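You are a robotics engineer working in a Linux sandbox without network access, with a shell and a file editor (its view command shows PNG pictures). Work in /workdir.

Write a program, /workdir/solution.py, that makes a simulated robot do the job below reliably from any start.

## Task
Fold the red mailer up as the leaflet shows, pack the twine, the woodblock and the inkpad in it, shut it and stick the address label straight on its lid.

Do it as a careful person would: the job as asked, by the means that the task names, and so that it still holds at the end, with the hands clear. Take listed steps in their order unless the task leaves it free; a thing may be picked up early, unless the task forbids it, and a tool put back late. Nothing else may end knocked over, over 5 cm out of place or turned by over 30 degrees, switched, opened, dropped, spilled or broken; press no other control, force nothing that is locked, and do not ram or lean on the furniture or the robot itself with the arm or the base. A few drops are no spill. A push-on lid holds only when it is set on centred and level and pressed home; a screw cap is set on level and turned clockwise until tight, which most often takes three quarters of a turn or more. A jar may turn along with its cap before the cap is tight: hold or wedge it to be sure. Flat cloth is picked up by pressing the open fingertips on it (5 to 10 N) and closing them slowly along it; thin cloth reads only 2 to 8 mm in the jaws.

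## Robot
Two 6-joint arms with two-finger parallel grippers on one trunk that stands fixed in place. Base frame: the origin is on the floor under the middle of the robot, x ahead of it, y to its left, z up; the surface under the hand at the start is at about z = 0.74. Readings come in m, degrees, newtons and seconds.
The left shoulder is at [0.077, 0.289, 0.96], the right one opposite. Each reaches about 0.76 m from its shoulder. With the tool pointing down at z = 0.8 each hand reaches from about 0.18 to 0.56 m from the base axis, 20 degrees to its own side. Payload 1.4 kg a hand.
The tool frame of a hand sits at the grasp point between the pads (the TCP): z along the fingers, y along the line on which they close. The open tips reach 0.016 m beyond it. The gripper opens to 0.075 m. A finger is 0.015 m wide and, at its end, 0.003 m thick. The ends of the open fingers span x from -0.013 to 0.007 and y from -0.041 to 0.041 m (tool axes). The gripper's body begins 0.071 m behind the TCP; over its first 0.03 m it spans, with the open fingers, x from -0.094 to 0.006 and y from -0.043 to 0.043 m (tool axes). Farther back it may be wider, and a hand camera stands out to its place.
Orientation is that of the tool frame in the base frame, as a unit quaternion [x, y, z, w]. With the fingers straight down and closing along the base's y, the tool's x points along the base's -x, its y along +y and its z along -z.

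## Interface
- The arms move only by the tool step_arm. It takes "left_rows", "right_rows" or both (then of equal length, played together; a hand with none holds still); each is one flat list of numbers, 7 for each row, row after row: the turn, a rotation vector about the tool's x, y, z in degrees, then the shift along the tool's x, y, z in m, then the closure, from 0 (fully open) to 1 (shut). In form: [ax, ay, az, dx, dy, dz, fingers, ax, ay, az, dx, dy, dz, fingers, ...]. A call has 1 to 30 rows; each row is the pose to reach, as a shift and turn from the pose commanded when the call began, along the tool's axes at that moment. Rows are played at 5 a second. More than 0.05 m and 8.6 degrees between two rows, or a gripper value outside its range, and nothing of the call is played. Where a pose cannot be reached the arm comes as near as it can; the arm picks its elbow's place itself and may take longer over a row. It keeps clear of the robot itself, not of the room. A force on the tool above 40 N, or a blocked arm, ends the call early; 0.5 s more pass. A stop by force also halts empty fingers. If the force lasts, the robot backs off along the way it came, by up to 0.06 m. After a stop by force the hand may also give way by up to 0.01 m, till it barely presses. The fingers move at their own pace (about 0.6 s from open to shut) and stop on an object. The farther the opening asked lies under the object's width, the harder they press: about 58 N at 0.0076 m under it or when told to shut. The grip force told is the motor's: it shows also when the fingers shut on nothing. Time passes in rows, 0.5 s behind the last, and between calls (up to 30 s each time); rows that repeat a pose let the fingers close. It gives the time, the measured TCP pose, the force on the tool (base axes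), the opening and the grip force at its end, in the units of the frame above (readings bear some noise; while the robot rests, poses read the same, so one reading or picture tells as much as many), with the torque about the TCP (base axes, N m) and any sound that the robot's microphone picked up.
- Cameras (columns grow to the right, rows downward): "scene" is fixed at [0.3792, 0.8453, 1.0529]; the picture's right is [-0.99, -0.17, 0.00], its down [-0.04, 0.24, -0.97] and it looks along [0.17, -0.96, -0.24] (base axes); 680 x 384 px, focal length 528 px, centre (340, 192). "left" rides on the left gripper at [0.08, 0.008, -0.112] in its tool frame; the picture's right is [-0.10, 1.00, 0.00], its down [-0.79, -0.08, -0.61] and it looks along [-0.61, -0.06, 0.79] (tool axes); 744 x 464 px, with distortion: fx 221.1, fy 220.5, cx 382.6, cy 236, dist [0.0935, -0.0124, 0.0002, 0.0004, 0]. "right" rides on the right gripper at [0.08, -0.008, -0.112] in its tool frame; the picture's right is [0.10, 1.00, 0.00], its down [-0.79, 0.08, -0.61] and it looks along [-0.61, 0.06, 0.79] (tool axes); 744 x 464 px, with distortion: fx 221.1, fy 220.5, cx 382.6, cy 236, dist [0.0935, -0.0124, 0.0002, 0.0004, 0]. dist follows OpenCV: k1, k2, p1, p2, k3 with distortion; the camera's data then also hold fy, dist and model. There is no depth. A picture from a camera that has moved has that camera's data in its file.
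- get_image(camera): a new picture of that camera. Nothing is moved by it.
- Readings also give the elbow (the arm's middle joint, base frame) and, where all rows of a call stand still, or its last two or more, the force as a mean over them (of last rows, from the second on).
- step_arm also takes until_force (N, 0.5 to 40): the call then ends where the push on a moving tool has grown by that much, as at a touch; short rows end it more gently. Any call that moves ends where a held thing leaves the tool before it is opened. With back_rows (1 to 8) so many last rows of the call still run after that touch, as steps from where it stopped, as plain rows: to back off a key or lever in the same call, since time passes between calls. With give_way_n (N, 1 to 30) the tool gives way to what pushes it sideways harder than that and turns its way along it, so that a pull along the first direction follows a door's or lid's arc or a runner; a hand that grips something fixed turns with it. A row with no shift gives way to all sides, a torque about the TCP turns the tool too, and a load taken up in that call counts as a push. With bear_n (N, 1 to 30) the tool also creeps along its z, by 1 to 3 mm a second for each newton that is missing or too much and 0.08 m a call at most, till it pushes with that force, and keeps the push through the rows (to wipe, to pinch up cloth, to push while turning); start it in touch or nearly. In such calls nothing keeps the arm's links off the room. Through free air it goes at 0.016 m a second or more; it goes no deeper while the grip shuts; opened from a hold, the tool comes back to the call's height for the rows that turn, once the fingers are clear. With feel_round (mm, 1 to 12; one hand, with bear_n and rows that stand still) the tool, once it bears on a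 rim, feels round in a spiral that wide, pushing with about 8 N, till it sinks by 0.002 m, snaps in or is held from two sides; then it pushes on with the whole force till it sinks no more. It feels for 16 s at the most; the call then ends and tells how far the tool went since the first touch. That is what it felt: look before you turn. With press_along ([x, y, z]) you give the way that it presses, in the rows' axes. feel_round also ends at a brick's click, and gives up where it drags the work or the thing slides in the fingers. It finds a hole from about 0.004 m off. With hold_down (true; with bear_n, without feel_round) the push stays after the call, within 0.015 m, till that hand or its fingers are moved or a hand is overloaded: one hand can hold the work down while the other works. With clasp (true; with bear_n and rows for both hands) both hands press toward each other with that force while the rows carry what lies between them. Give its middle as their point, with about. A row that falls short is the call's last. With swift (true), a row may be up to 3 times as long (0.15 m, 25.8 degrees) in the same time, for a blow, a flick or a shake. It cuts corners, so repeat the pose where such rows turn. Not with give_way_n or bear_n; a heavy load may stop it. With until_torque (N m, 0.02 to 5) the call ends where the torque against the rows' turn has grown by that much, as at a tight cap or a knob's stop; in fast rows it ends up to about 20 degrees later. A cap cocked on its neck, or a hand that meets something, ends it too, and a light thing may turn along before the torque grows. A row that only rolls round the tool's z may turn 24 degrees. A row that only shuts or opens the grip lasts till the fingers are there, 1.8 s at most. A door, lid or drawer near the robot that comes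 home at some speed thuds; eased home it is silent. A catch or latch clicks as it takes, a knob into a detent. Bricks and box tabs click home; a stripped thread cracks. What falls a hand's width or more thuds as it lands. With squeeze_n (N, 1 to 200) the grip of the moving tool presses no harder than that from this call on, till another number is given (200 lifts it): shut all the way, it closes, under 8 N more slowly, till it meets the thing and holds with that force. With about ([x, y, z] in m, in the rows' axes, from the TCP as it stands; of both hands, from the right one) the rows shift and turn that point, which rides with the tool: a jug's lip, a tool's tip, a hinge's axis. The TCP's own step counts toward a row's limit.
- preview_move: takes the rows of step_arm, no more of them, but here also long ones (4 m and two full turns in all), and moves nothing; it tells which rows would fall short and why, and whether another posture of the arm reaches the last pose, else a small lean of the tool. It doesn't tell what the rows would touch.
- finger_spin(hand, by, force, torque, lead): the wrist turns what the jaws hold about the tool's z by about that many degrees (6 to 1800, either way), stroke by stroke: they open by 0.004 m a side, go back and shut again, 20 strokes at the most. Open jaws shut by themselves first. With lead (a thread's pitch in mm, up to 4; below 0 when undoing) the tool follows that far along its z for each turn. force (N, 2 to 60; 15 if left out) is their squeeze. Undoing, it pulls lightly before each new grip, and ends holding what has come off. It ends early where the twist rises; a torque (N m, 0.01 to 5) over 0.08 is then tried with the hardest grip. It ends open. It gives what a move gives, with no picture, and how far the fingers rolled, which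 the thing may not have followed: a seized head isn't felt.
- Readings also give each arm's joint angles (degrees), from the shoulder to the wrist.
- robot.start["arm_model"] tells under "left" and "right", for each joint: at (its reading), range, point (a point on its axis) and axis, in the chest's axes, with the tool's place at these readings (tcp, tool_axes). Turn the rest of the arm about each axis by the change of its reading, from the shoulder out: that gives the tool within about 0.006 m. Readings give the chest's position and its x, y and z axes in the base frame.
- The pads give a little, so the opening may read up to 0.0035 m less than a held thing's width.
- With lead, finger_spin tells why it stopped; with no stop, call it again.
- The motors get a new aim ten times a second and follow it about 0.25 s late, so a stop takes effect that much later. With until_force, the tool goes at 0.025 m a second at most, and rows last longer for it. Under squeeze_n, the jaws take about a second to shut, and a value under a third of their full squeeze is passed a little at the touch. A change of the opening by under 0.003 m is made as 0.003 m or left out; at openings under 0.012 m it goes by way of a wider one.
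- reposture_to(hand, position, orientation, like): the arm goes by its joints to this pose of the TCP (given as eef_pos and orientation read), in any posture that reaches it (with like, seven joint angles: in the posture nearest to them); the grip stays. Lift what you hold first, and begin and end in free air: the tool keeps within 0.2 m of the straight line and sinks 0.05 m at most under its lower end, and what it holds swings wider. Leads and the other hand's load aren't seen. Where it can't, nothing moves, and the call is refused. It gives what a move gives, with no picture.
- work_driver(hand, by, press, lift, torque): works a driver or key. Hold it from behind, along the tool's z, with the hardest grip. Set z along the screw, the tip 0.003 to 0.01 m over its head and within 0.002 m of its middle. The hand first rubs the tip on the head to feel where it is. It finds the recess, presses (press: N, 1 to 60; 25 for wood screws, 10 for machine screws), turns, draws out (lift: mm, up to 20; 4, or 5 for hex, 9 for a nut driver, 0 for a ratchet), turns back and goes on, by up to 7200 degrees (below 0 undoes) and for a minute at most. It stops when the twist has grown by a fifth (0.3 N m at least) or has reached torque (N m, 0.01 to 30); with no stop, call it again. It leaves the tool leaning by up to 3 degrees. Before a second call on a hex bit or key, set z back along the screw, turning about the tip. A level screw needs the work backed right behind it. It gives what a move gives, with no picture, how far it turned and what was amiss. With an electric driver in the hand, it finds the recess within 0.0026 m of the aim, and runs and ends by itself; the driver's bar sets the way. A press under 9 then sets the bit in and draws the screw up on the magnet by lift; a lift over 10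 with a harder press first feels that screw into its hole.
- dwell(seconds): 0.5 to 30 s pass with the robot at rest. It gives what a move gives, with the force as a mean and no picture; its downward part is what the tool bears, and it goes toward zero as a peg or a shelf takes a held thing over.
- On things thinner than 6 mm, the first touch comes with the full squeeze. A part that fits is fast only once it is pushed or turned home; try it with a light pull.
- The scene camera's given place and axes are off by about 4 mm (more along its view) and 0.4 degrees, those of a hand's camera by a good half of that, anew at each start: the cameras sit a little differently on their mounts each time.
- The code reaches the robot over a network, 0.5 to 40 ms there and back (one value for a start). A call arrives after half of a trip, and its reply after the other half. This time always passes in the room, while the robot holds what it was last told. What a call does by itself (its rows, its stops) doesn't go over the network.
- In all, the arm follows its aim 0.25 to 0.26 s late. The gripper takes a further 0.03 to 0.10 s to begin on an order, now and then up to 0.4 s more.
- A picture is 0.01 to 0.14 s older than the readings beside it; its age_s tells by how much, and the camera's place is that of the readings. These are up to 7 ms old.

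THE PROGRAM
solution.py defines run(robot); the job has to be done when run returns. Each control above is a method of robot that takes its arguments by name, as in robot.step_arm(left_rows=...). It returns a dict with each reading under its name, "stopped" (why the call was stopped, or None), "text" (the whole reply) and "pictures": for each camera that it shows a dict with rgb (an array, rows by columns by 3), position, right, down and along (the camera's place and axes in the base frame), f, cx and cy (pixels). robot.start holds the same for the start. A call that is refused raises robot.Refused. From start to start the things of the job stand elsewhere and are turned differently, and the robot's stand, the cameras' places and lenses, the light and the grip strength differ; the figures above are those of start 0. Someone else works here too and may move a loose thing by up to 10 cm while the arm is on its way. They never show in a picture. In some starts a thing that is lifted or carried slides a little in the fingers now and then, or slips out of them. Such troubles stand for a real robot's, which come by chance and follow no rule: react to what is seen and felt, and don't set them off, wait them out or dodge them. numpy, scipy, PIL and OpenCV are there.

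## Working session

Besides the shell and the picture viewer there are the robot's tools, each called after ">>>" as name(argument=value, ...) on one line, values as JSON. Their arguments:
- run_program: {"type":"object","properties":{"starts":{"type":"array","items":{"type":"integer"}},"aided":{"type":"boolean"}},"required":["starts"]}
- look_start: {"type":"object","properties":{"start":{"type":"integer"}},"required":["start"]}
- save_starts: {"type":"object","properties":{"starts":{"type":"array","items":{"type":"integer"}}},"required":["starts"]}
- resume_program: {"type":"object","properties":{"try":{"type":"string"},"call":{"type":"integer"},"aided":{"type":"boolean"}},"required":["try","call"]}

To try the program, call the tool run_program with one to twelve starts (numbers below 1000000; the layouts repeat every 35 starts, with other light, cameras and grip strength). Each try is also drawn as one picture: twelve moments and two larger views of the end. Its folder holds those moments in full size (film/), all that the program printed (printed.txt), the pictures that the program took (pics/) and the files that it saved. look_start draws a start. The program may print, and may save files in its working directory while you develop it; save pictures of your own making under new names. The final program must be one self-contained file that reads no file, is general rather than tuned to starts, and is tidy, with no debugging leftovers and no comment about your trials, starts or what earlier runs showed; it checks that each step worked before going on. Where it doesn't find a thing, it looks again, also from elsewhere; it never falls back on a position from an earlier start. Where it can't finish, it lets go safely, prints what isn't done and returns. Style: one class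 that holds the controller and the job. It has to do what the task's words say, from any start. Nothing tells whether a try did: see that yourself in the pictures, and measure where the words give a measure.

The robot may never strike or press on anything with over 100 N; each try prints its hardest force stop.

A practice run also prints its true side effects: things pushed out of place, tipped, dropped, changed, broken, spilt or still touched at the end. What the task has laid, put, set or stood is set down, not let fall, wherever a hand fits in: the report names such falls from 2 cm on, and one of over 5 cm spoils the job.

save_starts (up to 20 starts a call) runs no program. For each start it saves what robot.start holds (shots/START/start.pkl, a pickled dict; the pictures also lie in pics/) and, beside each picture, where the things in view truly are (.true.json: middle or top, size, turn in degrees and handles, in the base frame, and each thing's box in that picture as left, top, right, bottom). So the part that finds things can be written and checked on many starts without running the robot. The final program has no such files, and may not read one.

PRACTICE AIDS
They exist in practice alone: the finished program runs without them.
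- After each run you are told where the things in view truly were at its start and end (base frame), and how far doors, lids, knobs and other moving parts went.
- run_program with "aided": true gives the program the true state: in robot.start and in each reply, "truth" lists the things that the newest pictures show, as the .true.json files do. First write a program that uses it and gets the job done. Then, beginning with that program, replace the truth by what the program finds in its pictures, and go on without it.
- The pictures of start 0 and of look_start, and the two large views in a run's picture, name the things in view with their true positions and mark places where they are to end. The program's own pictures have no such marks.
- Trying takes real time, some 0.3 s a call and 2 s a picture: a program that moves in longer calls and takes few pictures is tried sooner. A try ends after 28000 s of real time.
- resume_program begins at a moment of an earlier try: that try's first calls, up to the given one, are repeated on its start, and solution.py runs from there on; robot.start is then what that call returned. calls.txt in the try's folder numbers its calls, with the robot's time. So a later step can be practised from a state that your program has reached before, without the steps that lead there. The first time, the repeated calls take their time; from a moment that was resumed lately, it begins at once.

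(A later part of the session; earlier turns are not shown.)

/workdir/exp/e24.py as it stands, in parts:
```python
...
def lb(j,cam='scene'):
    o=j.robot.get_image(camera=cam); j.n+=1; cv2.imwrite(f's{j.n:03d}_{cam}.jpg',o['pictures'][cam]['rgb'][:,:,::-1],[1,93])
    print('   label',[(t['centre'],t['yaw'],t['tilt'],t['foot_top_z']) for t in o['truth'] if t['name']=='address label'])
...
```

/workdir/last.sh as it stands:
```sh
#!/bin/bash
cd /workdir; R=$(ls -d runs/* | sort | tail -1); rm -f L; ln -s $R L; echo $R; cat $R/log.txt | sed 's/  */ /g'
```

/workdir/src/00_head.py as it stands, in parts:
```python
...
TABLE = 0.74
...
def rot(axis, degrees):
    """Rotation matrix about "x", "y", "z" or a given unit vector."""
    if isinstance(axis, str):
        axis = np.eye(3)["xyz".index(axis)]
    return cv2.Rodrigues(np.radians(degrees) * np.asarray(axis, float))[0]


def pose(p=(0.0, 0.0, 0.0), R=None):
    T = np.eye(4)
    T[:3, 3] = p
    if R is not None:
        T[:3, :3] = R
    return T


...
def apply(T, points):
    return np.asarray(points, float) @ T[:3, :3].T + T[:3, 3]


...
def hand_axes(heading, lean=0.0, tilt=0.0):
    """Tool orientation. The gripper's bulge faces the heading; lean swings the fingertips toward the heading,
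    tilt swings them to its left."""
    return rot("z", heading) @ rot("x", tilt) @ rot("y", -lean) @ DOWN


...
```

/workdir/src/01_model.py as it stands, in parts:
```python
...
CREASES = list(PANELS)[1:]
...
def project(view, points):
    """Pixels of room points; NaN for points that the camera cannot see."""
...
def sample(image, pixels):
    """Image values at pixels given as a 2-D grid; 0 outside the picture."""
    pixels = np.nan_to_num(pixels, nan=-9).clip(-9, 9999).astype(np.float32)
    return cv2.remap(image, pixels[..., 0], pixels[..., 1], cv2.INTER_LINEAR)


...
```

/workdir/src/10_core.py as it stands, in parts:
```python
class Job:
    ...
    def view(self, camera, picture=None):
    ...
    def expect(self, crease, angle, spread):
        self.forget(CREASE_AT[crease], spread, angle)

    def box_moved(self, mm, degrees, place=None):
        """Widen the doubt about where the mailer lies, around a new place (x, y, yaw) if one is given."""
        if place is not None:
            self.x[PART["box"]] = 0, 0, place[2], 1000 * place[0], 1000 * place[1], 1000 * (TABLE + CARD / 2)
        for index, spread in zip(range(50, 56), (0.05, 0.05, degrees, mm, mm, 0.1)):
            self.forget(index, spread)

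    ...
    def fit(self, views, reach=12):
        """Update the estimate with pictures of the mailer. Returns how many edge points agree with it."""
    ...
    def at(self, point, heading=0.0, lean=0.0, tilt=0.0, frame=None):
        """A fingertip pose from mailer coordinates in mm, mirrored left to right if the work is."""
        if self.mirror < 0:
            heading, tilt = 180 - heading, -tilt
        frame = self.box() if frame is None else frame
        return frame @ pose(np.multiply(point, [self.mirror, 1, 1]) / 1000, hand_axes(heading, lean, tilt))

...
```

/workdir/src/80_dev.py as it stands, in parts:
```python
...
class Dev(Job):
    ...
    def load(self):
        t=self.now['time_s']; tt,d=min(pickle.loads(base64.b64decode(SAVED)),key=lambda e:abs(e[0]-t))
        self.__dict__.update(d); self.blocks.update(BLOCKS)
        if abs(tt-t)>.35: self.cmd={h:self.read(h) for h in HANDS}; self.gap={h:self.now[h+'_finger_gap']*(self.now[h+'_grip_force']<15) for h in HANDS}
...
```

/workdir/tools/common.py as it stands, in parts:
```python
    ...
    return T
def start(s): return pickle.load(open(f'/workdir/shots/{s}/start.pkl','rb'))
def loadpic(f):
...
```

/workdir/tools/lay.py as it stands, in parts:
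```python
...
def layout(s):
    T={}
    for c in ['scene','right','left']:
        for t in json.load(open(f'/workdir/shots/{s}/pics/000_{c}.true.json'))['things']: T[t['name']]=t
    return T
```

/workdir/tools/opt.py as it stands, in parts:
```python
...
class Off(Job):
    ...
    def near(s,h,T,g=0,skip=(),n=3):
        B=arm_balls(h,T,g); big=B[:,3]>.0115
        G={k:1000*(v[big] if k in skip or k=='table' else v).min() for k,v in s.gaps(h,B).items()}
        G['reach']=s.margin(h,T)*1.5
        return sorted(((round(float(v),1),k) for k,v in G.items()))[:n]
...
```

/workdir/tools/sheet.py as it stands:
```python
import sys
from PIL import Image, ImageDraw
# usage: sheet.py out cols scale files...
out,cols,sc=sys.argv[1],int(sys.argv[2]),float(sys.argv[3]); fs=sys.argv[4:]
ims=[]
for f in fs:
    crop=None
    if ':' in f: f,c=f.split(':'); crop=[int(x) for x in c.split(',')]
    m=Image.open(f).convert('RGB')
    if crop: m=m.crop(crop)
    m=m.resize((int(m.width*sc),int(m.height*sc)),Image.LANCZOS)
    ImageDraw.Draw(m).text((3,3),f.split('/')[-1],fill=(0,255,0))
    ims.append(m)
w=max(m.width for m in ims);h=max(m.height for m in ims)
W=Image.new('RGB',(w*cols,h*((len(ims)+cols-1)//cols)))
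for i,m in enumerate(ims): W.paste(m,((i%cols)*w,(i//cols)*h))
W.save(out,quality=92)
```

>>> resume_program(try="048_start18", call=312, aided=true)

```text
start 18: the program ran to its end; ended at 433 s after 26 calls; force stops 0; side effects: none; picture: runs/049_start18/film.png
truly, at the start (base frame, m): red mailer middle [0.412, -0.105, 0.741], turned -5.0 degrees; twine middle [0.256, 0.166, 0.749], turned -22.0 degrees; red mailer inside top [0.412, -0.101, 0.743], turned -5.0 degrees; woodblock middle [0.309, 0.249, 0.749], turned 77.0 degrees; inkpad middle [0.532, 0.226, 0.749], turned -88.0 degrees; address label middle [0.517, -0.427, 0.815], turned -65.0 degrees; red mailer left lid wing middle [0.328, 0.073, 0.741], turned to 0.0 degrees (shut 90.0, open 0.0); red mailer left front ear middle [0.296, -0.18, 0.741], turned to -0.0 degrees (shut 90.0, open 0.0); red mailer front wall middle [0.405, -0.19, 0.741], turned to 0.0 degrees (shut 90.0, open 0.0); red mailer lid middle [0.425, 0.064, 0.741], turned to -0.0 degrees (shut 90.0, open 0.0); red mailer left back ear middle [0.309, -0.012, 0.741], turned to 0.0 degrees (shut 90.0, open 0.0); red mailer left outer wall middle [0.295, -0.095, 0.741], turned to -0.0 degrees (shut 90.0, open 0.0); red mailer tuck flap middle [0.432, 0.144, 0.741], turned to -0.0 degrees (shut 90.0, open 0.0); red mailer left wall top middle [0.262, -0.093, 0.741], turned to 0.0 degrees (shut 90.0, open 0.0); red mailer left inner wall middle [0.231, -0.09, 0.741], turned to 0.0 degrees (shut 90.0, open 0.0); red mailer back wall middle [0.419, -0.019, 0.741], turned to -0.0 degrees (shut 90.0, open 0.0)
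truly, at the end (base frame, m): red mailer middle [0.388, 0.004, 0.741], turned -101.0 degrees; twine middle [0.256, 0.166, 0.749], turned -22.0 degrees; woodblock middle [0.309, 0.249, 0.749], turned 77.0 degrees; inkpad middle [0.532, 0.226, 0.749], turned -88.0 degrees; address label middle [0.387, -0.017, 0.799], turned -64.0 degrees; red mailer left wall top middle [0.405, 0.088, 0.8], turned to 83.0 degrees (shut 90.0, open 0.0); red mailer left front ear middle [0.374, 0.094, 0.769], turned to 89.5 degrees (shut 90.0, open 0.0); red mailer left outer wall middle [0.406, 0.091, 0.771], turned to 89.6 degrees (shut 90.0, open 0.0); red mailer right wall top middle [0.372, -0.08, 0.8], turned to 80.3 degrees (shut 90.0, open 0.0); red mailer left inner wall middle [0.404, 0.084, 0.772], turned to 96.2 degrees (shut 90.0, open 0.0); red mailer right front ear middle [0.341, -0.073, 0.769], turned to 89.5 degrees (shut 90.0, open 0.0); red mailer right lid wing middle [0.374, -0.072, 0.776], turned to 88.9 degrees (shut 90.0, open 0.0); red mailer right inner wall middle [0.373, -0.076, 0.772], turned to 98.9 degrees (shut 90.0, open 0.0); red mailer right outer wall middle [0.371, -0.083, 0.771], turned to 89.6 degrees (shut 90.0, open 0.0); red mailer lid middle [0.389, 0.004, 0.797], turned to 91.3 degrees (shut 90.0, open 0.0); red mailer front wall middle [0.333, 0.015, 0.77], turned to 89.3 degrees (shut 90.0, open 0.0)
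truly, parts that move: red mailer left lid wing turns from 90 (shut) to 0 (open) degrees: 0 at the start, 0 to 103.3 on the way, 103.3 at the end; red mailer left front ear turns from 90 (shut) to 0 (open) degrees: -0 at the start, -0 to 89.5 on the way, 89.5 at the end; red mailer front wall turns from 90 (shut) to 0 (open) degrees: 0 at the start, 0 to 89.3 on the way, 89.3 at the end; red mailer lid turns from 90 (shut) to 0 (open) degrees: -0 at the start, -0 to 91.3 on the way, 91.3 at the end; red mailer left back ear turns from 90 (shut) to 0 (open) degrees: 0 at the start, 0 to 0 on the way, 0 at the end; red mailer left outer wall turns from 90 (shut) to 0 (open) degrees: -0 at the start, -0 to 89.6 on the way, 89.6 at the end; red mailer tuck flap turns from 90 (shut) to 0 (open) degrees: -0 at the start, -0 to 88.4 on the way, 88.2 at the end; red mailer left wall top turns from 90 (shut) to 0 (open) degrees: 0 at the start, 0 to 83 on the way, 83 at the end
```

```bash
cd /workdir && ./last.sh; python3 tools/sheet.py view/a.jpg 4 1.2 $(for f in L/s*right.jpg; do echo $f:240,100,540,320; done) $(for f in $(ls L/s*scene.jpg | tail -5); do echo $f:130,50,430,270; done)
```

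```text
runs/049_start18
[392.4 -15. 799. ]
 label [([0.401, -0.011, 0.848], -63.0, 51, [0.816, 0.879])]
 label [([0.401, -0.011, 0.848], -63.0, 51, [0.816, 0.879])]
[423] lay : lid 91.2 tuck 88.4 Lfe 89.5 Louter 89.6 Ltop 83.0 Linner 96.2 Rfe 89.5 Router 89.6 Rtop 80.3 Rinner 98.9 Rwing 88.9 | r [ 24.8 -9.5 105.6] F[0.3 0.3 1.5] g0.4/57
[ -0.8 -11.7 48.1]
 label [([0.403, -0.009, 0.827], -63.0, 41, [0.8, 0.854])]
 label [([0.403, -0.009, 0.827], -63.0, 41, [0.8, 0.854])]
[424] lay : Lwing 103.3 | r [ 32. -17.6 90.4] F[0.1 0.5 1.4] g0.4/57
[ -0.5 -22.5 32.9]
 label [([0.397, -0.012, 0.819], -64.0, 26, [0.799, 0.839])]
 label [([0.397, -0.012, 0.819], -64.0, 26, [0.799, 0.839])]
[426] lay : | box (0.388, 0.003, 0.741, -101.0, 0) | r [ 37.5 -24.2 73.7] F[1.6 1.1 1.5] g0.4/57
[ -0.6 -31. 16.2]
 label [([0.391, -0.015, 0.811], -64.0, 2, [0.799, 0.822])]
 label [([0.391, -0.015, 0.811], -64.0, 2, [0.799, 0.822])]
[427] lay : | box (0.392, 0.007, 0.741, -101.0, 0) | r [ 34.4 -21.8 69.2] F[ 1.2 -0.5 6.7] g0.4/58
[ -1.5 -27.2 11.7]
 label [([0.395, -0.012, 0.808], -64.0, 2, [0.798, 0.818])]
 label [([0.395, -0.012, 0.808], -64.0, 2, [0.798, 0.818])]
CHECKPOINT laid 428.1
[429] open : | box (0.39, 0.005, 0.741, -101.0, 0) | r [ 36.3 -22.9 65.2] F[ 0.3 -0.2 -0.1] g16.4/0
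 label [([0.39, -0.015, 0.803], -64.0, 2, [0.798, 0.808])]
 label [([0.39, -0.015, 0.803], -64.0, 2, [0.798, 0.808])]
[431] out : | box (0.388, 0.004, 0.741, -101.0, 0) | r [ 53.4 -42.7 64.6] F[-0.2 1.9 -1.5] g16.4/0
 label [([0.387, -0.017, 0.799], -64.0, 2, [0.797, 0.801])]
 label [([0.387, -0.017, 0.799], -64.0, 2, [0.797, 0.801])]
 label [([0.387, -0.017, 0.799], -64.0, 2, [0.797, 0.801])]
 label [([0.387, -0.017, 0.799], -64.0, 2, [0.797, 0.801])]
CHECKPOINT left 433.0
real 30
```

View /workdir/view/a.jpg

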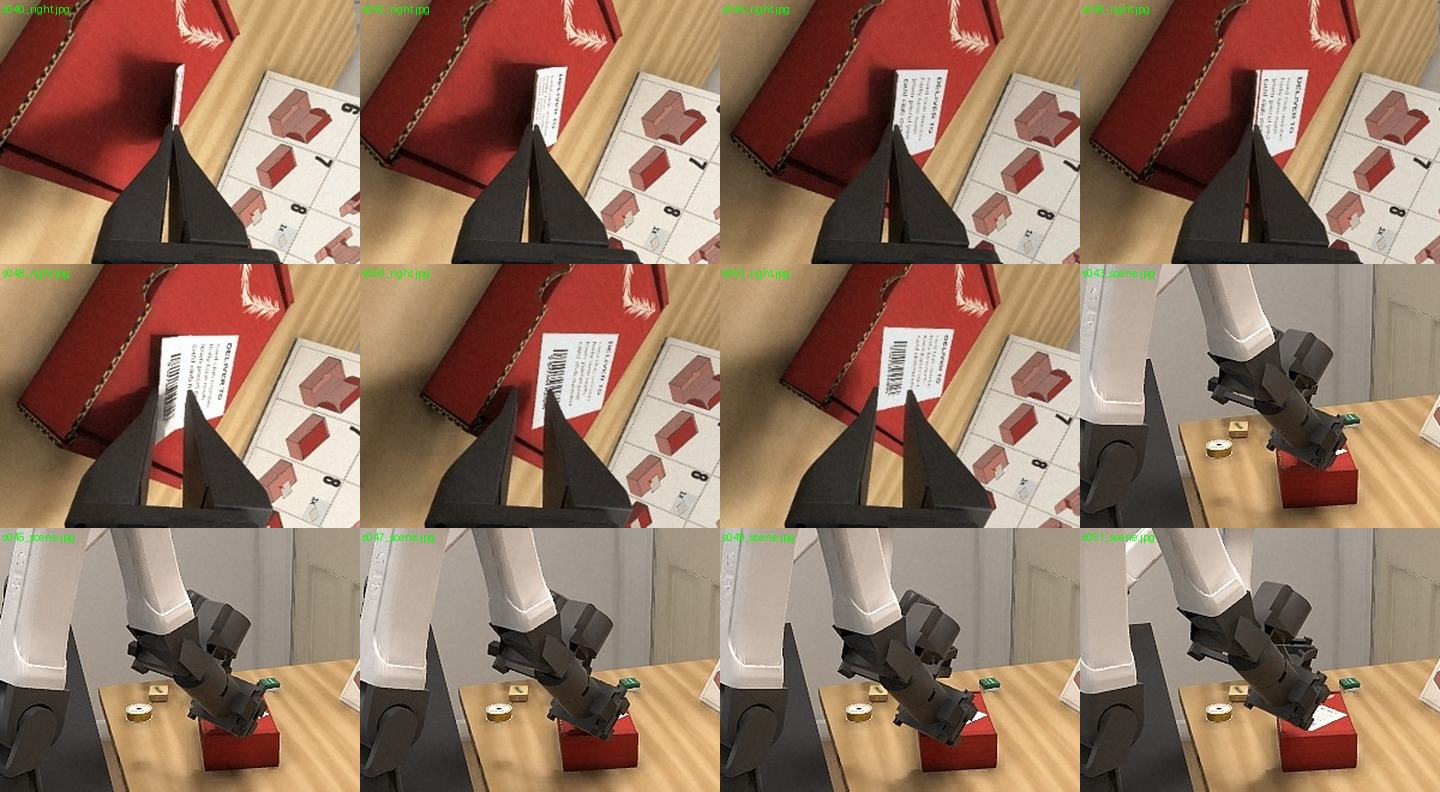

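```bash
cd /workdir && for f in 12 13 15 16 17 18 19 20 21 22; do echo "#### e$f"; cat exp/e$f.py; done
```

```text
#### e12
TAIL=1
feeder(.517,-.427,-65)
def experiment(j):
    at=j.at; j.mirror=1; L,F='left','right'
    j.go(F,at([30,-100,60],0,0,15),OPEN)
    j.press(L,at([20,135,2],0,0,-30),22)
    j.pry(F,(30,-114),0,1)
    low=pose([0,.008,0])
    j.go(F,at([30,-135,25],0,0,45)@low,.016)
    j.box_moved(3,1); j.expect('front',12,5); j.look(L,F); j.est()
    j.move(F,at([30,-124,3.5],0,0,45)@low,None); j.move(F,at([30,-104,3.5],0,0,45)@low,speed=.05); j.say('under',hands=[F])
    j.move(F,*[j.behind(-1,30,a,45,45,o)@low for a,o in((25,5),(42,0),(56,0))],speed=.08); j.say('up',hands=[F])
    j.move(F,j.behind(-1,30,45,50,45)@low,j.behind(-1,30,28,70,45)@low,speed=.1); j.say('free')
    j.move(L,raised(j.tip(L),.02))
    j.expect('front',27,5); j.box_moved(3,1); j.look(L,F); j.est()
    j.go(L,at([0,245,60],0,0,0),OPEN)
    j.press(F,at([-10,-46,2],0,0,40),22)
    j.pry(L,(-35,275),0,-1)
    low=pose([0,-.008,0])
    j.go(L,at([0,296,25],0,0,-48)@low,.016)
    j.box_moved(3,1); j.expect('tuck',12,5); j.look(L,F); j.est()
    j.save('pried')
    j.move(L,at([0,285,3.5],0,0,-48)@low,None); j.move(L,at([0,263,3.5],0,0,-48)@low,speed=.05); j.say('under',hands=[L])
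    j.move(L,j.behind(1,0,10,201,48)@low,j.behind(1,0,22,199,48)@low,speed=.1)
    j.move(L,(j.behind(1,0,23,199,48),0),None,None); j.say('grip',hands=[L])
    r=np.linalg.norm(1000*apply(inv(j.box()),j.tip(L)[:3,3])-[0,56.5,0])
    j.move(L,*[j.pushing(L,j.behind(1,0,a,r,t)@pose(R=rot('y',-max(a-45,0)/3.5)),j.way([0,*(4*cos_sin(a))])) for a,t in ((45,40),(65,28),(85,18),(100,10))],speed=.1)
    j.wait(2); j.say('up')
    j.move(L,j.tip(L),(None,.04),None,j.behind(1,0,70,r,30),j.behind(1,0,45,r+40,45),speed=.12); j.say('free')
    j.expect('back',48,6); j.expect('tuck',0,5); j.expect('lid',1,3); j.box_moved(3,2); j.look(L,F); j.est()
    j.move(L,(j.behind(1,0,25,220,45),0),at([0,110,12],0,0,-45),at([0,80,15],0,0,-45),speed=.1)
    j.move(L,*[j.behind(1,0,a,r,t) for a,r,t in ((85,45,40),(110,48,30),(125,48,15),(145,48,15))],speed=.1); j.say('a',hands=[L])
    j.move(L,j.pushing(L,j.behind(1,0,146,48,15),j.way([0,-11,-15])),speed=.05); j.wait(4); j.say('held',hands=[L])
    j.move(L,j.behind(1,0,110,50,25),j.behind(1,0,60,70,35),speed=.1); j.say('free')
    j.move(F,raised(j.tip(F),.02))
    j.expect('back',80,5); j.expect('lid',0,3); j.expect('front',25,4); j.box_moved(4,2); j.look(L,F); j.est()
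    j.go(F,at([-22,-125,12],0,0,42))
    j.press(L,at([-45,12,2],0,25,0),22)
    j.box_moved(2,1); j.look(L,F); j.est()
    j.save('back')
    j.move(F,at([-22,-100,12],0,0,42),*[j.behind(-1,-22,a,r,t,o) for a,r,t,o in ((45,44,42,6),(70,45,42,3),(95,47,36,3),(115,48,32,3),(135,48,32,3))],speed=.08); j.say('a135',hands=[F])
    j.move(F,j.pushing(F,j.behind(-1,-22,145,48,32),j.way([0,11,-15])),speed=.05); j.wait(4); j.say('held',hands=[F])
    j.move(F,j.behind(-1,-22,110,50,32),j.behind(-1,-22,65,55,32),speed=.1); j.say('free')
    j.move(L,raised(j.tip(L),.02))
    j.expect('front',82,4); j.box_moved(4,2); j.look(L,F); j.est(); j.snap('free','scene')
    j.save('front')
#### e13
TAIL=1
feeder(.517,-.427,-65)
def experiment(j):
    at=j.at; j.mirror=1; L,F='left','right'
    j.expect('front',10,2)
    low=pose([0,.008,0])
    j.move(F,(at([-22,-126,3.5],0,0,45)@low,.016),None); j.move(F,at([-22,-104,3.5],0,0,45)@low,speed=.05); j.say('under',hands=[F])
    j.move(F,*[j.behind(-1,-22,a,45,45,o)@low for a,o in((25,5),(45,0),(75,0))],j.behind(-1,-22,45,55,45)@low,j.behind(-1,-22,25,72,45)@low,speed=.1); j.say('up',hands=[F])
    j.move(F,(at([-22,-122,12],0,0,42),0),None,at([-22,-100,12],0,0,42),*[j.behind(-1,-22,a,r,t,o) for a,r,t,o in ((45,44,42,6),(70,45,42,3),(95,47,36,3),(115,48,32,3),(135,48,32,3))],speed=.08); j.say('a135',hands=[F])
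    j.move(F,j.pushing(F,j.behind(-1,-22,145,48,32),j.way([0,11,-15])),speed=.05); j.wait(4); j.say('held',hands=[F])
    j.move(F,j.behind(-1,-22,110,50,32),j.behind(-1,-22,65,55,32),speed=.1); j.say('free')
    j.move(L,raised(j.tip(L),.02))
    j.expect('front',82,4); j.box_moved(4,2); j.look(L,F); j.est()
    j.go(F,park(F))
    a=j.angles()['front']; c,s=cos_sin(a)
    G=at([-50,-56.5-35*c,25*s],0,27,-3)
    j.go(L,G@pose([0,0,-.048]),.03); j.move(L,G,speed=.1); j.fingers(L,0); j.say('grip',hands=[L])
    G=at([-50,-56.5,25],0,27,0); rel=inv(j.box())@G
    B0=j.box(); j.box_moved(6,4,(.40,0,-90)); B1=j.box()
    j.move(L,*[blend(B0,B1,t)@rel for t in np.linspace(0,1,9)],None,speed=.1); j.say('turned',hands=[L])
    j.expect('front',88,4)
    j.go(F,at([150,-20,110],135,25,15))
    j.look(L,F,'scene',reach=20); j.est(); j.snap('B','scene',L,F)
    j.save('B')
    j.fold_ear(F,'front'); j.fold_ear(F,'back'); j.look(L,F); j.est(); j.snap('ears','scene',L,F)
    j.save('ears')
#### e15
TAIL=1
feeder(.517,-.427,-65)
def experiment(j):
    at=j.at; j.mirror=1; L,F='left','right'; WATCH.extend(['back','front'])
    j.box_moved(4,2); j.expect('back',72,5); j.expect('front',90,2); j.look(L,F,'scene'); j.est()
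    j.mirror=-1
    G=at([-50,-56.5,23],0,27,0)
    j.move(L,(j.tip(L),.03),None,j.tip(L)@pose([0,0,-.05]))
    j.go(L,at([150,-20,110],135,25,15))
    j.go(F,G@pose([0,0,-.05]),.03); j.move(F,G,speed=.1); j.fingers(F,0); j.move(F,j.pushing(F,G,-9*UP),None); j.say('down',hands=[F])
    j.box_moved(3,2); j.look(L,F); j.est()
    j.fold_ear(L,'back'); j.fold_ear(L,'front')
    G=at([85,18,28],90,42,0)
    j.go(L,raised(G,.045),.035)
    j.box_moved(4,2); j.expect('back',72,5); j.look(L,F); j.est(); j.snap('ears','scene',L,F)
    j.save('ears')
    j.move(L,G,speed=.1); j.fingers(L,0); j.say('grip',hands=[L])
    j.move(L,j.pushing(L,at([85,10,12],90,42,0),-12*UP),None,speed=.05); j.say('down',hands=[L])
    j.move(F,(j.tip(F),.03),None,j.tip(F)@pose([0,0,-.05]))
    j.mirror=1; j.expect('back',90,3);j.expect('front',88,4); j.box_moved(4,2)
    j.go(F,at([150,-20,110],135,25,15)); j.look(L,F); j.est(); j.snap('held','scene',L,F)
    j.save('held')
    j.roll_side(F); j.snap('side','scene',L,F)
    j.save('side1')
#### e16
TAIL=1
feeder(.517,-.427,-65)
def experiment(j):
    at=j.at; j.mirror=-1; L,F='left','right'; WATCH.extend(['back','front'])
    def G(a,lean): 
        c,s=cos_sin(a); return at([85,56.5+22*c-31*s,22*s+31*c],90,lean,0)
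    a=j.angles()['back']
    j.go(L,raised(G(a,47),.045),.035)
    j.move(L,G(a,47),speed=.1); j.fingers(L,0); j.say('grip',hands=[L])
    j.move(L,G(82,42),G(90,38),j.pushing(L,G(92,37),-10*UP),None,speed=.05); j.say('down',hands=[L])
    j.move(F,(j.tip(F),.03),None,j.tip(F)@pose([0,0,-.05]))
    j.mirror=1; j.expect('back',90,3);j.expect('front',84,4); j.box_moved(4,2)
    j.go(F,at([150,-20,110],135,25,15)); j.look(L,F); j.est(); j.snap('held','scene')
    j.save('held')
    j.roll_side(F); j.snap('side','scene',L,F)
    j.save('side1')
#### e17
TAIL=1
feeder(.517,-.427,-65)
def experiment(j):
    at=j.at; j.mirror=1; L,F='left','right'; WATCH.extend(['back','front'])
    def G(a,lid=0,tilt=0,back=0):
        return panel_frames(j.box(),{'back':a,'lid':lid})['lid']@pose([-.058,.0565+.122,0],rot('x',-90))@pose(-back*hand_axes(0,60,0)[:,2],hand_axes(0,60,tilt))
    a=j.angles()
    j.go(L,G(a['back'],a['lid'],8,.085),.06)
    j.expect('back',71,3); j.look(L,F); j.est(); a=j.angles()
    j.move(L,G(a['back'],a['lid'],4),speed=.1); j.fingers(L,0); j.say('grip',hands=[L])
    j.move(L,G(82,1),G(91,0),j.pushing(L,G(91,0),-5*UP),None,speed=.08); j.say('down',hands=[L])
    j.move(F,(j.tip(F),.03),None,j.tip(F)@pose([0,0,-.05]))
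    j.expect('back',90,3);j.expect('lid',0,3);j.expect('front',84,4); j.box_moved(4,2)
    j.go(F,at([150,-20,110],135,25,15)); j.look(L,F); j.est(); j.snap('held','scene',F)
    j.save('held')
    j.roll_side(F); j.snap('side','scene',L,F)
    j.save('side1')
#### e18
TAIL=1
feeder(.517,-.427,-65)
def experiment(j):
    at=j.at; j.mirror=1; L,F='left','right'; WATCH.extend(['back','front']); self=j; hand=F; holder=L
    def G(a,lid=0,tilt=0,back=0):
        return panel_frames(j.box(),{'back':a,'lid':lid})['lid']@pose([-.058,.0565+.122,0],rot('x',-90))@pose(-back*hand_axes(0,60,0)[:,2],hand_axes(0,60,tilt))
    j.move(L,j.pushing(L,G(86,-3),-6*UP),None,speed=.08)
    j.expect('back',86,3)
    def station(x, z, gap, tilt, y=0.0, lean=30.0):
        return self.at([x, y, z], 90, lean, tilt) @ pose([0, -self.mirror * gap / 2000, 0]), gap / 1000
    def behind(centre, radius, angle):
        return np.add(centre, radius * cos_sin(angle) + 3 * cos_sin(angle - 90))
    self.go(hand, *station(228, 14, 0, 45, -25, 10))
    level, edge = self.aim(holder), self.at([-88, 0, 0])[:3, 3]
    self.move(holder, pose(edge, rot(self.way([0, 1, 0]), -8 * self.mirror)) @ pose(-edge) @ self.tip(holder), None)
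    self.move(hand, station(222, 8, 0, 45, -25, 10), station(198, 8, 0, 45, -25, 10), station(*behind((88, 0), 108, 18), 0, 45, -25, 10), speed=0.1)
    self.move(holder, level, None)
    self.move(hand, *[station(*behind((88, 0), 106, angle), gap, tilt, y, lean) for angle, gap, tilt, y, lean in
                      ((35, 0, 45, -25, 15), (55, 10, 45, -20, 25), (75, 30, 40, -10, 30), (90, 45, 35, 0, 30))], speed=0.1)
    self.move(hand, *[station(*behind((88, 58), 49, angle), gap, tilt) for angle, gap, tilt in
                      ((112, 50, 30), (135, 54, 25), (158, 56, 20), (180, 56, 14))], speed=0.08)
    self.say('r180', hands=[hand])
    j.move(L,j.pushing(L,G(91,0),-6*UP),None,speed=.08); j.say('pulled',hands=[L])
    j.save('r180')
    for angle, tilt in ((195, 7), (210, 1), (228, -1), (246, -1)):
        x, z = behind((81.5, 58), 43, angle)
        self.move(hand, station(x, z, 90 - x, tilt), speed=0.05)
        self.say('r%d' % angle, hands=[hand])
    self.move(hand, station(80, 18, 10, 0), speed=0.04)
    self.say('shut', hands=[hand])
    self.fingers(hand, 0.004)
    self.say('squeezed', hands=[hand])
    for f in (10,20,30):
        j.move(hand,j.pushing(hand,at([85,0,17],90,30,0),-f*UP),None,speed=.04); j.say('down%d'%f,hands=[hand])
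    self.move(hand, j.tip(hand), (None, 0.035), None)
    self.say('free')
    j.snap('side','scene',L,F)
    j.save('side1')
#### e19
TAIL=1
feeder(.517,-.427,-65)
def experiment(j):
    at=j.at; j.mirror=1; L,F='left','right'; WATCH.extend(['back','front'])
    for n in ('outer','top','inner','front ear','back ear'): j.expect('right '+n,90,1)
    H=at([85,0,22],90,30,0)
    j.move(F,H); j.fingers(F,0); j.move(F,j.pushing(F,H,-8*UP),None)
    j.move(L,(j.tip(L),.06),None,j.tip(L)@pose([0,0,-.085])); j.say('let go')
    j.mirror=-1; j.expect('back',84,2); j.expect('front',84,2); j.box_moved(2,1)
    j.go(L,at([150,-20,110],135,25,15)); j.look(L,F); j.est()
    j.roll_side(L); j.snap('side','scene',L)
    j.save('side2')
    j.move(L,raised(j.tip(L),.06)); j.fingers(L,0)
    for y in (0,):
        P=at([82,y,60],90,20,0)
        j.move(L,raised(P,.01),None)
        for f in (8,16,24):
            j.move(L,j.pushing(L,P,-f*UP),None,speed=.05); j.say('press%d'%f,hands=[L])
        j.move(L,raised(P,.02),None); j.say('up')
    j.go(L,at([50,-78,40],0,30,0))
    j.move(L,j.pushing(L,at([50,-60,40],0,30,0),j.way([0,6,0])),None,speed=.05); j.say('front',hands=[L])
    j.move(L,at([50,-78,40],0,30,0),None); j.say('free')
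    j.go(L,at([20,0,85],0,35,0),OPEN); j.snap('in',L)
#### e20
TAIL=1
feeder(.517,-.427,-65)
def experiment(j):
    at=j.at; j.mirror=-1; L,F='left','right'; hand=L
    j.move(F,j.pushing(F,j.tip(F),-8*UP))
    j.say('start',hands=[L])
    for g in (7.5,8,8.5,9,9.5,10):
        j.move(hand,(at([85,0,18],90,30,0),g/1000),None,None,speed=.04); j.say('g%.1f'%g,hands=[hand])
        j.move(hand,(at([85,0,6],90,30,0),g/1000),None,speed=.04); j.say('  down',hands=[hand])
        j.move(hand,(None,.014),None); j.say('  14',hands=[hand])
        j.move(hand,(at([80,0,20],90,30,0),.024),None,speed=.04); j.say('  open')
        a=j.true_angles()
        if a['left top']+a['left inner']>176: break
    j.save('side2')
#### e21
TAIL=1
feeder(.517,-.427,-65)
def experiment(j):
    at=j.at; j.mirror=-1; L,R='left','right'
    j.move(L,(at([85,0,20],90,30,0),.02)); j.fingers(L,0.006)
    j.mirror=1
    j.move(R,(at([85,0,20],90,30,0),.014),None); j.move(R,(None,.0075),None,None); j.say('g',hands=[R])
    j.move(R,at([85,0,6],90,30,0),None,speed=.04); j.say('down',hands=[R])
    j.move(R,(j.tip(R),.025),None,raised(j.tip(R),.07))
    j.expect('back',85,1.5); j.expect('lid',3,3); j.box_moved(2,1)
    hold=lambda lid,back=0: at([58,0,68],180,60,0,lid)@pose([0,0,-back])
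    j.go(R,hold(j.lid(85,3),.085),.05); j.look(L,R); j.est(); a=j.angles()
    j.move(R,hold(j.lid(a['back'],a['lid'])),speed=.1); j.fingers(R,0)
    j.move(L,(None,.025),None,raised(j.tip(L),.06))
    j.box_moved(4,3,(.42,0,-105)); lid=j.lid(88,8)
    j.move(R,hold(j.lid(86,3)),speed=.08); j.move(R,j.pushing(R,hold(lid),-4*UP),None); j.say('held',hands=[R]); j.expect('back',88,2); j.expect('lid',8,3)
    j.mirror=-1
    def wing(w,r,gap,lid,off=4,u=70):
        c,s=cos_sin(w); T=at([77+r*c+off*s,-r*s+off*c+gap/2,u],0,-60,0,lid)
        if j.mirror>0: T[:3,:3]=at([0,0,0],180,60,0)[:3,:3]
        return T,gap/1000
    j.go(L,*wing(0,36,0,lid,20)); j.look(L,R,'scene'); j.est()
    j.save('tray')
    a=j.angles(); lid=j.lid(a['back'],a['lid'])
    j.move(L,*[wing(*s,lid) for s in((0,36,0),(30,36,20),(60,36,45),(90,34,54))],speed=.08); j.say('w90',hands=[L])
    j.move(L,*[wing(*s,lid) for s in((115,31,44),(140,28,30))],speed=.08); j.say('w140',hands=[L])
    pinch=lambda lid: at([55,0,74],0,-60,0,lid)
    j.move(L,(pinch(lid),.012),None,speed=.05); j.fingers(L,0); j.say('pinch',hands=[L]); j.snap('pinch','scene',R)
    j.expect('left wing',175,3)
    j.save('pinch')
    def left(lid):
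        j.mirror=-1; T=j.pushing(L,pinch(lid),-4*UP); j.mirror=1; return T
    j.mirror=1
    j.move(R,(j.tip(R),.04),None,j.tip(R)@pose([0,0,-.09]))
    j.move(L,left(lid))
    j.move(R,wing(0,62,0,lid,24,90),wing(0,36,0,lid,20),*[wing(*s,lid) for s in((0,36,0),(30,36,0),(60,34,0),(85,30,0),(102,28,0))],speed=.08); j.say('r100',hands=[R])
    lids=[j.lid(90,a) for a in (20,32,44,55)]
    j.play({L:[left(l) for l in lids],R:[wing(102,28,0,l) for l in lids]},speed=.06); j.say('lowered',hands=[L,R])
    j.move(R,j.tip(R)@pose([0,0,-.04])); j.expect('back',90,2); j.expect('lid',55,4); j.expect('right wing',89,2); j.box_moved(4,2)
    def tuck(t,r,lid,off=4):
        c,s=cos_sin(t); p=at([20,-r*s+off*c,110+r*c+off*s],frame=lid)[:3,3]
        return pose(p,at([0,0,0],180,25,-20)[:3,:3])
    j.go(R,tuck(0,36,lids[-1],22)); j.look(L,R); j.est(); j.snap('low','scene',L,R)
    j.save('low')
#### e22
TAIL=1
feeder(.517,-.427,-65)
def experiment(j):
    at=j.at; L,R='left','right'
    j.mirror=-1; rel=at([57,-1,63.5],0,-60,0,np.eye(4)); j.mirror=1
    held=lambda: j.tip(L)@inv(rel)
    print(1000*(inv(j.lid(91.3,52.1))@held())[:3,3],turn_of(inv(j.lid(91.3,52.1))@held()))
    def tuck(t,r,lid,off=4):
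        c,s=cos_sin(t); return pose(at([0,-r*s+off*c,110+r*c+off*s],frame=lid)[:3,3],at([0,0,0],180,25,-20)[:3,:3])
    lid=held()
    def left(lid,t,f):
        c,s=cos_sin(t); return j.pushing(L,j.pushing(L,lid@rel,-4*UP),f*lid[:3,:3]@[0,c,s],tuck(t,35,lid)[:3,3])
    def right(lid,t,r,f):
        c,s=cos_sin(t); return j.pushing(R,tuck(t,r,lid),-f*lid[:3,:3]@[0,c,s])
    for part in (((0,39),(25,39),(50,38)),((75,36),(98,33),(114,32))):
        j.play({L:[left(lid,t,4) for t,r in part],R:[right(held(),t,r,6) for t,r in part]},speed=.06); t,r=part[-1]
        j.say('t%d'%t,hands=[L,R]); print('    ',1000*apply(inv(held()),j.tip(R)[:3,3]),1000*apply(inv(held()),tuck(t,r,held())[:3,3]))
    for k in range(2):
        j.move(R,j.ahead(R,tuck(114,32,held()))); j.say('more',hands=[L,R]); print('    ',1000*apply(inv(held()),j.tip(R)[:3,3]))
    for a in (9,6,5):
        lid=held(); D=lid@pose(R=rot('x',a))@inv(lid)
        j.play({L:[D@j.aim(L)],R:[j.ahead(R,tuck(114,32,D@lid))]},speed=.04); j.say('a%d'%a,hands=[L,R])
    j.snap('in','scene',L)
    j.move(R,pose(j.way([0,-.025,.015]))@j.tip(R),pose(j.way([0,-.025,.05]))@j.tip(R)); j.say('off')
    j.expect('lid',72,3); j.expect('tuck',100,4); j.box_moved(6,3)
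    P=at([86,-10,60],180,25,0); j.go(R,raised(P,.06)); j.look(L,R); j.est(); P=at([86,-10,60],180,25,0)
    j.save('in')
    j.press(R,P,15); j.say('pin',hands=[R])
    j.move(L,(j.tip(L),.012),None,j.tip(L)@pose([0,0,-.06]),speed=.06); j.say('out')
    top=lambda a,off=0,u=92: pose(at([20,2+off,u],frame=j.lid(90,a))[:3,3],at([0,0,0],180,25,0)[:3,:3])
    j.move(R,raised(P,.09),top(55,20)); j.say('top')
    j.move(R,top(72),top(80),top(90),j.pushing(R,top(91),-4*UP),speed=.05); j.say('pressed',hands=[R]); j.wait(4)
    j.move(R,top(90,40),speed=.05); j.say('free'); j.wait(5); j.snap('shut','scene',L,R)
    j.expect('lid',90,3); j.expect('tuck',90,1); j.expect('left wing',95,1)
    j.save('shut')
```

```bash
cd /workdir && cat > /tmp/ortho.py <<'EOF'
from tools.opt import *
from tools.lay import layout
X,Y=np.meshgrid(np.arange(1.0,0,-.005),np.arange(.7,-.8,-.005),indexing='ij')
G=np.stack([X,Y,X*0+TABLE],-1)
tiles=[]
for s in range(35):
    class R: start=pickle.load(open(f'shots/{s}/start.pkl','rb'))
    j=Job(R()); m=layout(s)['red mailer']; j.box_moved(1,.5,(*m['centre'][:2],m['yaw']))
    V=[j.view(c,p) for c,p in R.start['pictures'].items()]; j.fit(V,32)
    O=np.array([sample(v['rgb'],project(v,G)) for v in V])
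    wood=(O[...,0]-O[...,2])/(O.sum(-1)+30)*O[...,0]+.05*O[...,0]
    im=np.take_along_axis(O,wood.argmax(0)[None,...,None],0)[0].astype(np.uint8)[:,:,::-1].copy()
    for x in (.2,.4,.6,.8):
        for y in (-.6,-.4,-.2,0,.2,.4,.6): cv2.circle(im,(int((.7-y)/.005),int((1-x)/.005)),2 if (x,y)==(.4,0) else 1,(255,0,0),-1)
    cv2.putText(im,str(s),(3,14),0,.5,(0,255,0),2); tiles.append(im)
tiles.append(tiles[0]*0)
cv2.imwrite('view/a.jpg',np.vstack([np.hstack(tiles[i:i+6]) for i in range(0,36,6)]))
EOF
python3 - < /tmp/ortho.py
```

```text
(no output)
```

View /workdir/view/a.jpg

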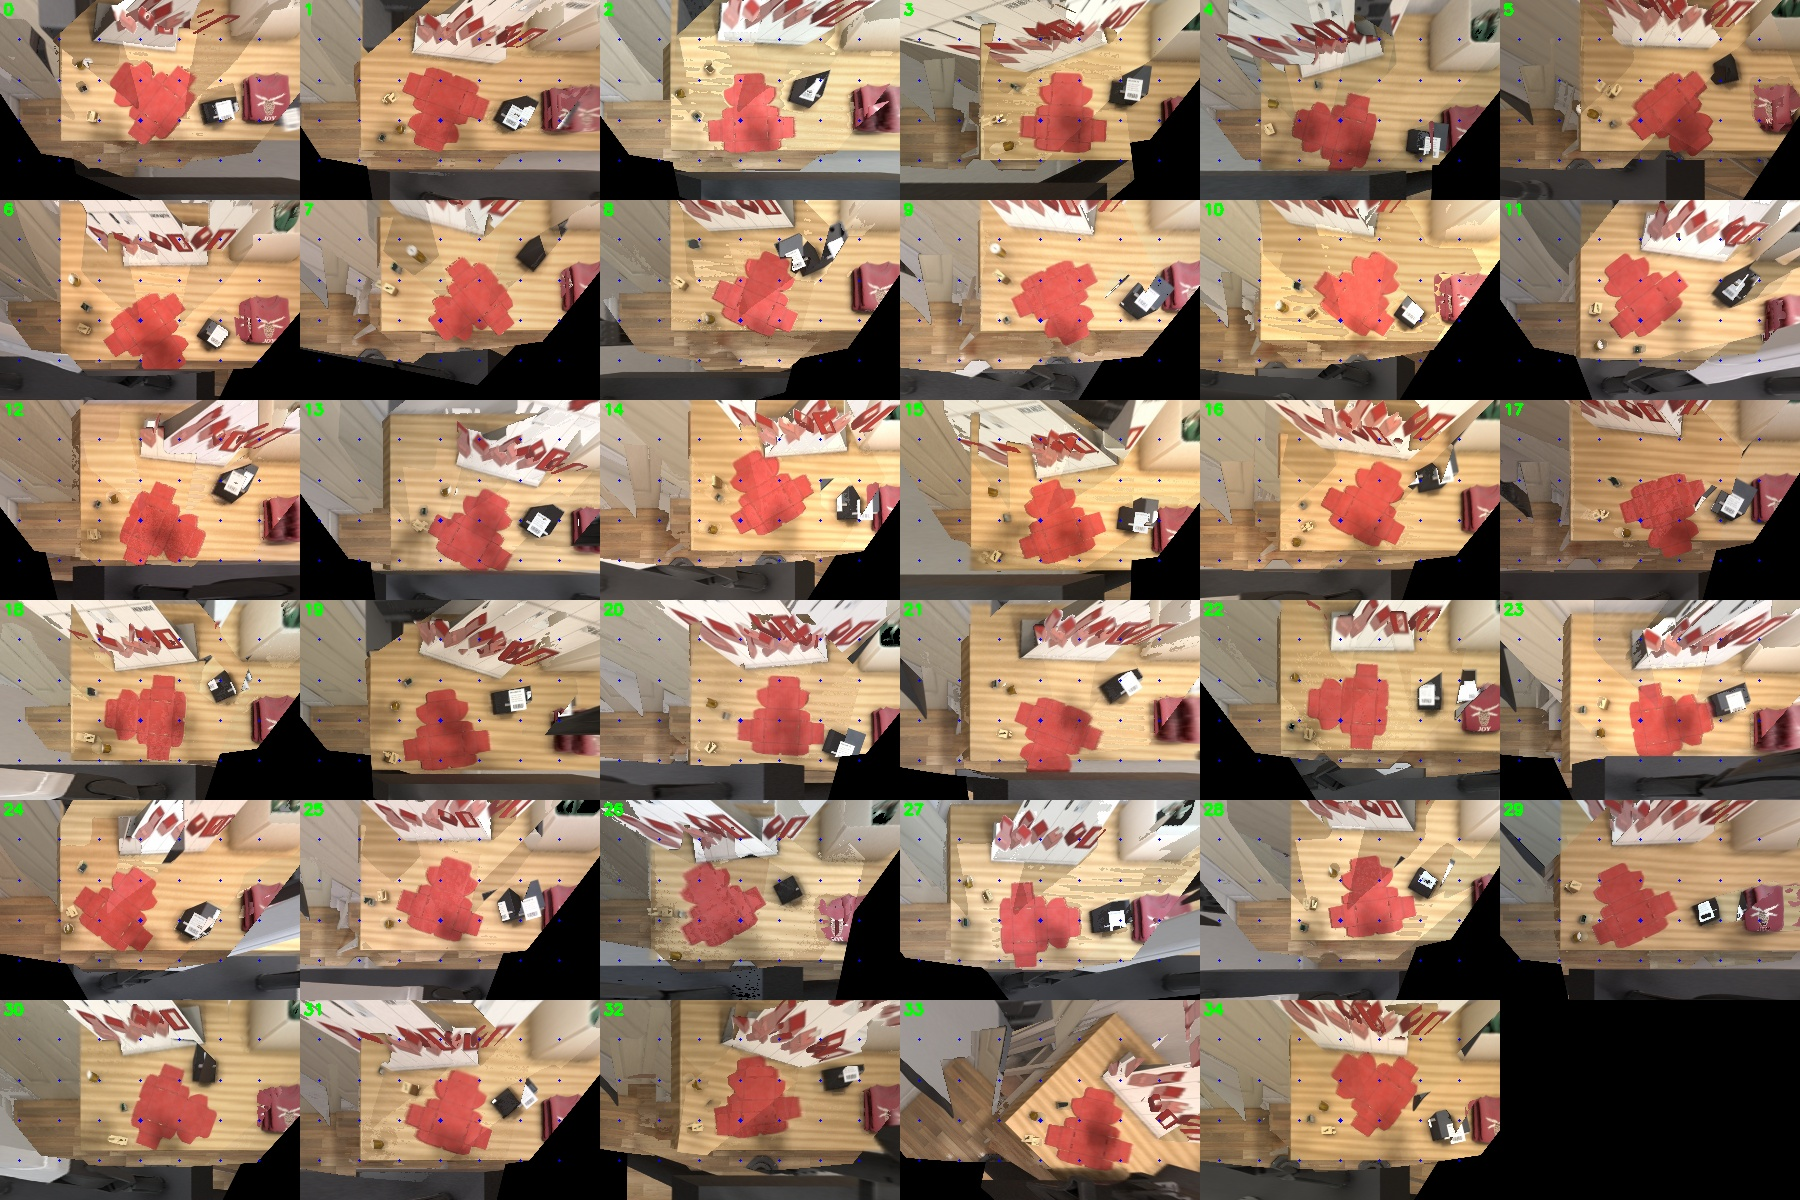

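```bash
cd /workdir && cat > /tmp/items.py <<'EOF'
from tools.opt import *
from tools.lay import layout
X,Y=np.meshgrid(np.arange(-.05,.05,.0008),np.arange(.05,-.05,-.0008))
G=np.stack([X,Y,X*0],-1)
rows=[[],[],[]]
for s in (3,4,5,6,11,13,15,16,18,20,22,30):
    class R: start=pickle.load(open(f'shots/{s}/start.pkl','rb'))
    j=Job(R()); T=layout(s); m=T['red mailer']; j.box_moved(1,.5,(*m['centre'][:2],m['yaw']))
    V={c:j.view(c,p) for c,p in R.start['pictures'].items()}; j.fit(list(V.values()),32)
    for r,n in zip(rows,('twine','woodblock','inkpad')):
        P=apply(pose([*T[n]['centre'][:2],.758],rot('z',T[n]['yaw'])),G)
        r.append(np.vstack([sample(V[c]['rgb'],project(V[c],P)) for c in ('left','scene')]))
cv2.imwrite('view/a.jpg',np.vstack([np.hstack(r) for r in rows])[:,:,::-1])
EOF
python3 - < /tmp/items.py
```

```text
[ WARN:0@6.043] global loadsave.cpp:1063 imwrite_ Unsupported depth image for selected encoder is fallbacked to CV_8U.
```

View /workdir/view/a.jpg

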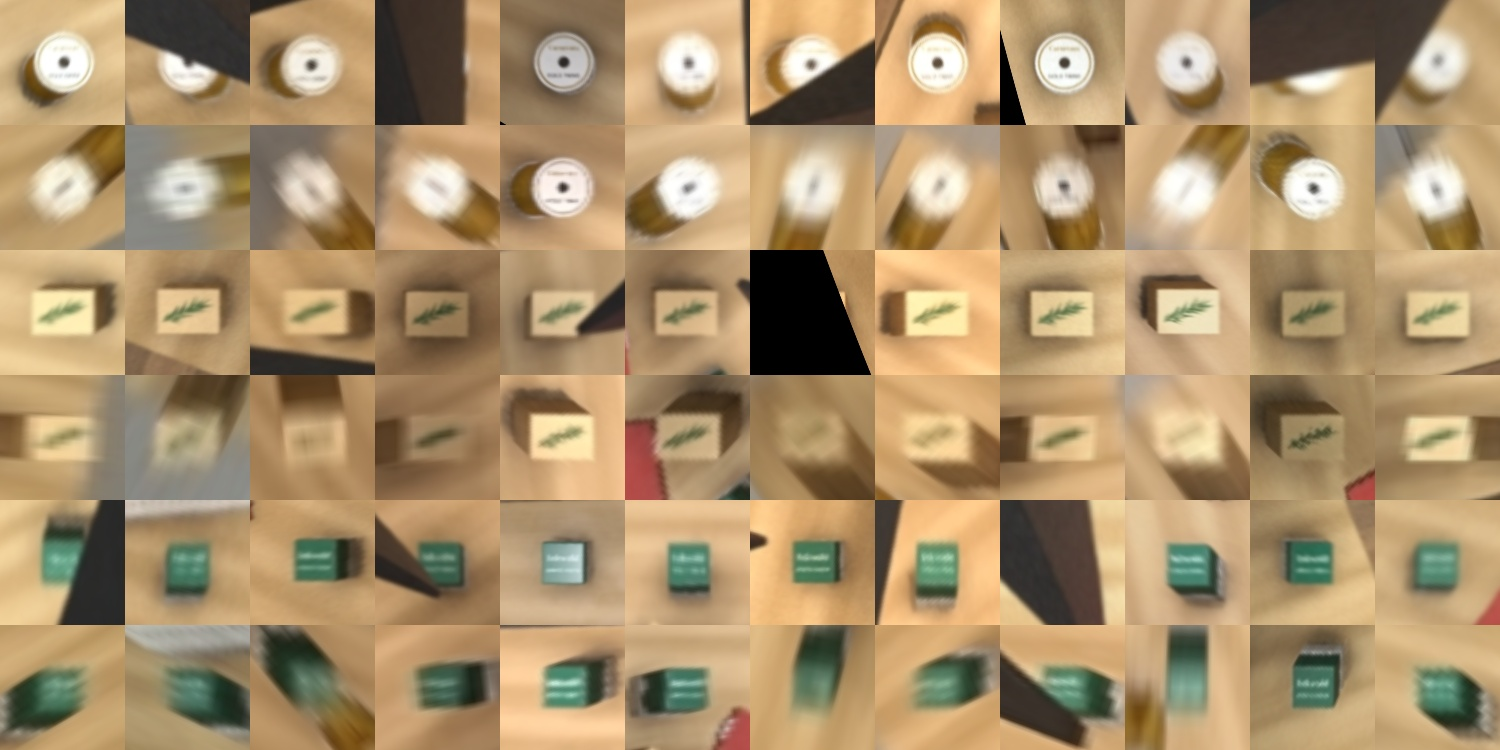

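```bash
cd /workdir && python3 - <<'EOF'
from tools.opt import *
j.box_moved(1,1,(.41,0,-90)); j.put('right',pose([.27,-.36,.93],hand_axes(40)))
for n in CREASES: j.expect(n,90,1)
for n,a in (('back',85),('front',86),('lid',2),('tuck',0),('left wing',0),('right wing',0)): j.expect(n,a,1)
def best(x,y,w,heads):
    out=[]
    for h in heads:
        r=[j.near('left',j.at([x,y,10],h,l,0),(w+6)/1000,n=1)[0] for l in (-30,-20,-10,0,10,20,30,40)]
        if max(r)[0]>0: out.append('   h%d: '%h+' '.join('%3d'%v for v,k in r))
    print(x,y,w); print('\n'.join(out))
best(-24,-14,47,range(0,360,30))
best(30,-14,36,range(0,360,90))
best(28,30,34,range(0,360,90))
best(0,30,34,range(60,130,30))
best(-28,0,36,range(0,360,90))
best(48,0,34,range(0,360,90))
best(5,0,36,range(0,360,90))
best(44,0,47,range(0,360,30))
best(-40,0,34,range(0,360,90))
EOF
```

```text
-24 -14 47
   h60: -95 -49 -19 -37 -13   2  -2  -7
   h90: -63 -29 -29 -29 -14   8   4  -6
   h120: -25 -32 -19 -34 -13   2  -2  -7
30 -14 36
   h0: -96 -57 -19   4   3   1   0   0
   h90: -99 -59 -29 -32 -11   8   4  -6
28 30 34
   h90: -147 -104 -61 -28 -21 -21 -12   7
0 30 34
   h90: -128 -85 -42 -28 -20 -23 -12   7
-28 0 36
   h90: -76 -35 -32 -23 -29  -1   8   4
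48 0 34
   h0: -127 -86 -46  -5   1 -12 -13 -13
5 0 36
   h90: -97 -56 -32 -24 -27  -1   8   4
44 0 47
   h30: -168 -118 -67 -17 -16  -7   2  -6
-40 0 34
   h90: -69 -28 -32 -23 -30  -1   0  -2
```

```bash
cd /workdir && grep -h '!!' runs/*/log.txt | sed 's/\[[0-9]*\]//; s/[0-9.]\+/N/g' | cut -c1-300 | sort | uniq -c | sort -rn | head -20; grep -h -i -o '.\{30\}stopped.\{200\}' runs/*/calls.txt | head -5; tail -3 runs/049_start18/calls.txt | cut -c1-250
```

```text
      9    !! left hand out of reach, approached as far as the arm can: row N (row N: the arm would meet the robot's body; short by N m and N degrees)
      8    !! stops so far: N, the hardest at N N
      6    !! stopped in row N (right hand): the force on the tool passed its limit at N N (the readings are from after the stop); the commanded pose is now the measured one
      6    !! left hand out of reach, approached as far as the arm can: row N (row N: the arm would meet the robot's body; short by N m and N degrees) / stops so far: N, the hardest at N N
      2    !! the right forearm leant on something, up to N N / hardest press of base, trunk or arm so far: N N
      2    !! the right forearm leant on something, up to N N
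      2    !! stopped in row N (right hand): the held thing left the tool; the commanded pose is now the measured one
      2    !! right hand out of reach, approached as far as the arm can: row N (row N: the arm can't take that pose from this posture; short by N m and N degrees)
      2    !! heard: click, click
      1    !! the right forearm leant on something, up to N N / stopped in row N (right hand): the arm was blocked (forearm on something outside); the commanded pose is now the measured one
      1    !! the right forearm leant on something, up to N N / hardest press of base, trunk or arm so far: N N / stopped in row N (right hand): the arm was blocked (forearm on something outside); the commanded pose is now the measured one
      1    !! stops so far: N, the hardest at N N / stopped in row N (left hand): the force on the tool passed its limit at N N (the readings are from after the stop) (hand on the robot's body); the commanded pose is now the measured one
      1    !! stopped in row N (left hand): the held thing left the tool; the commanded pose is now the measured one
      1    !! stopped in row N (left hand): the force on the tool passed its limit at N N (the readings are from after the stop); the commanded pose is now the measured one
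336 431.9 s get_image
337 432.0 s get_image
338 433.0 s dwell
```

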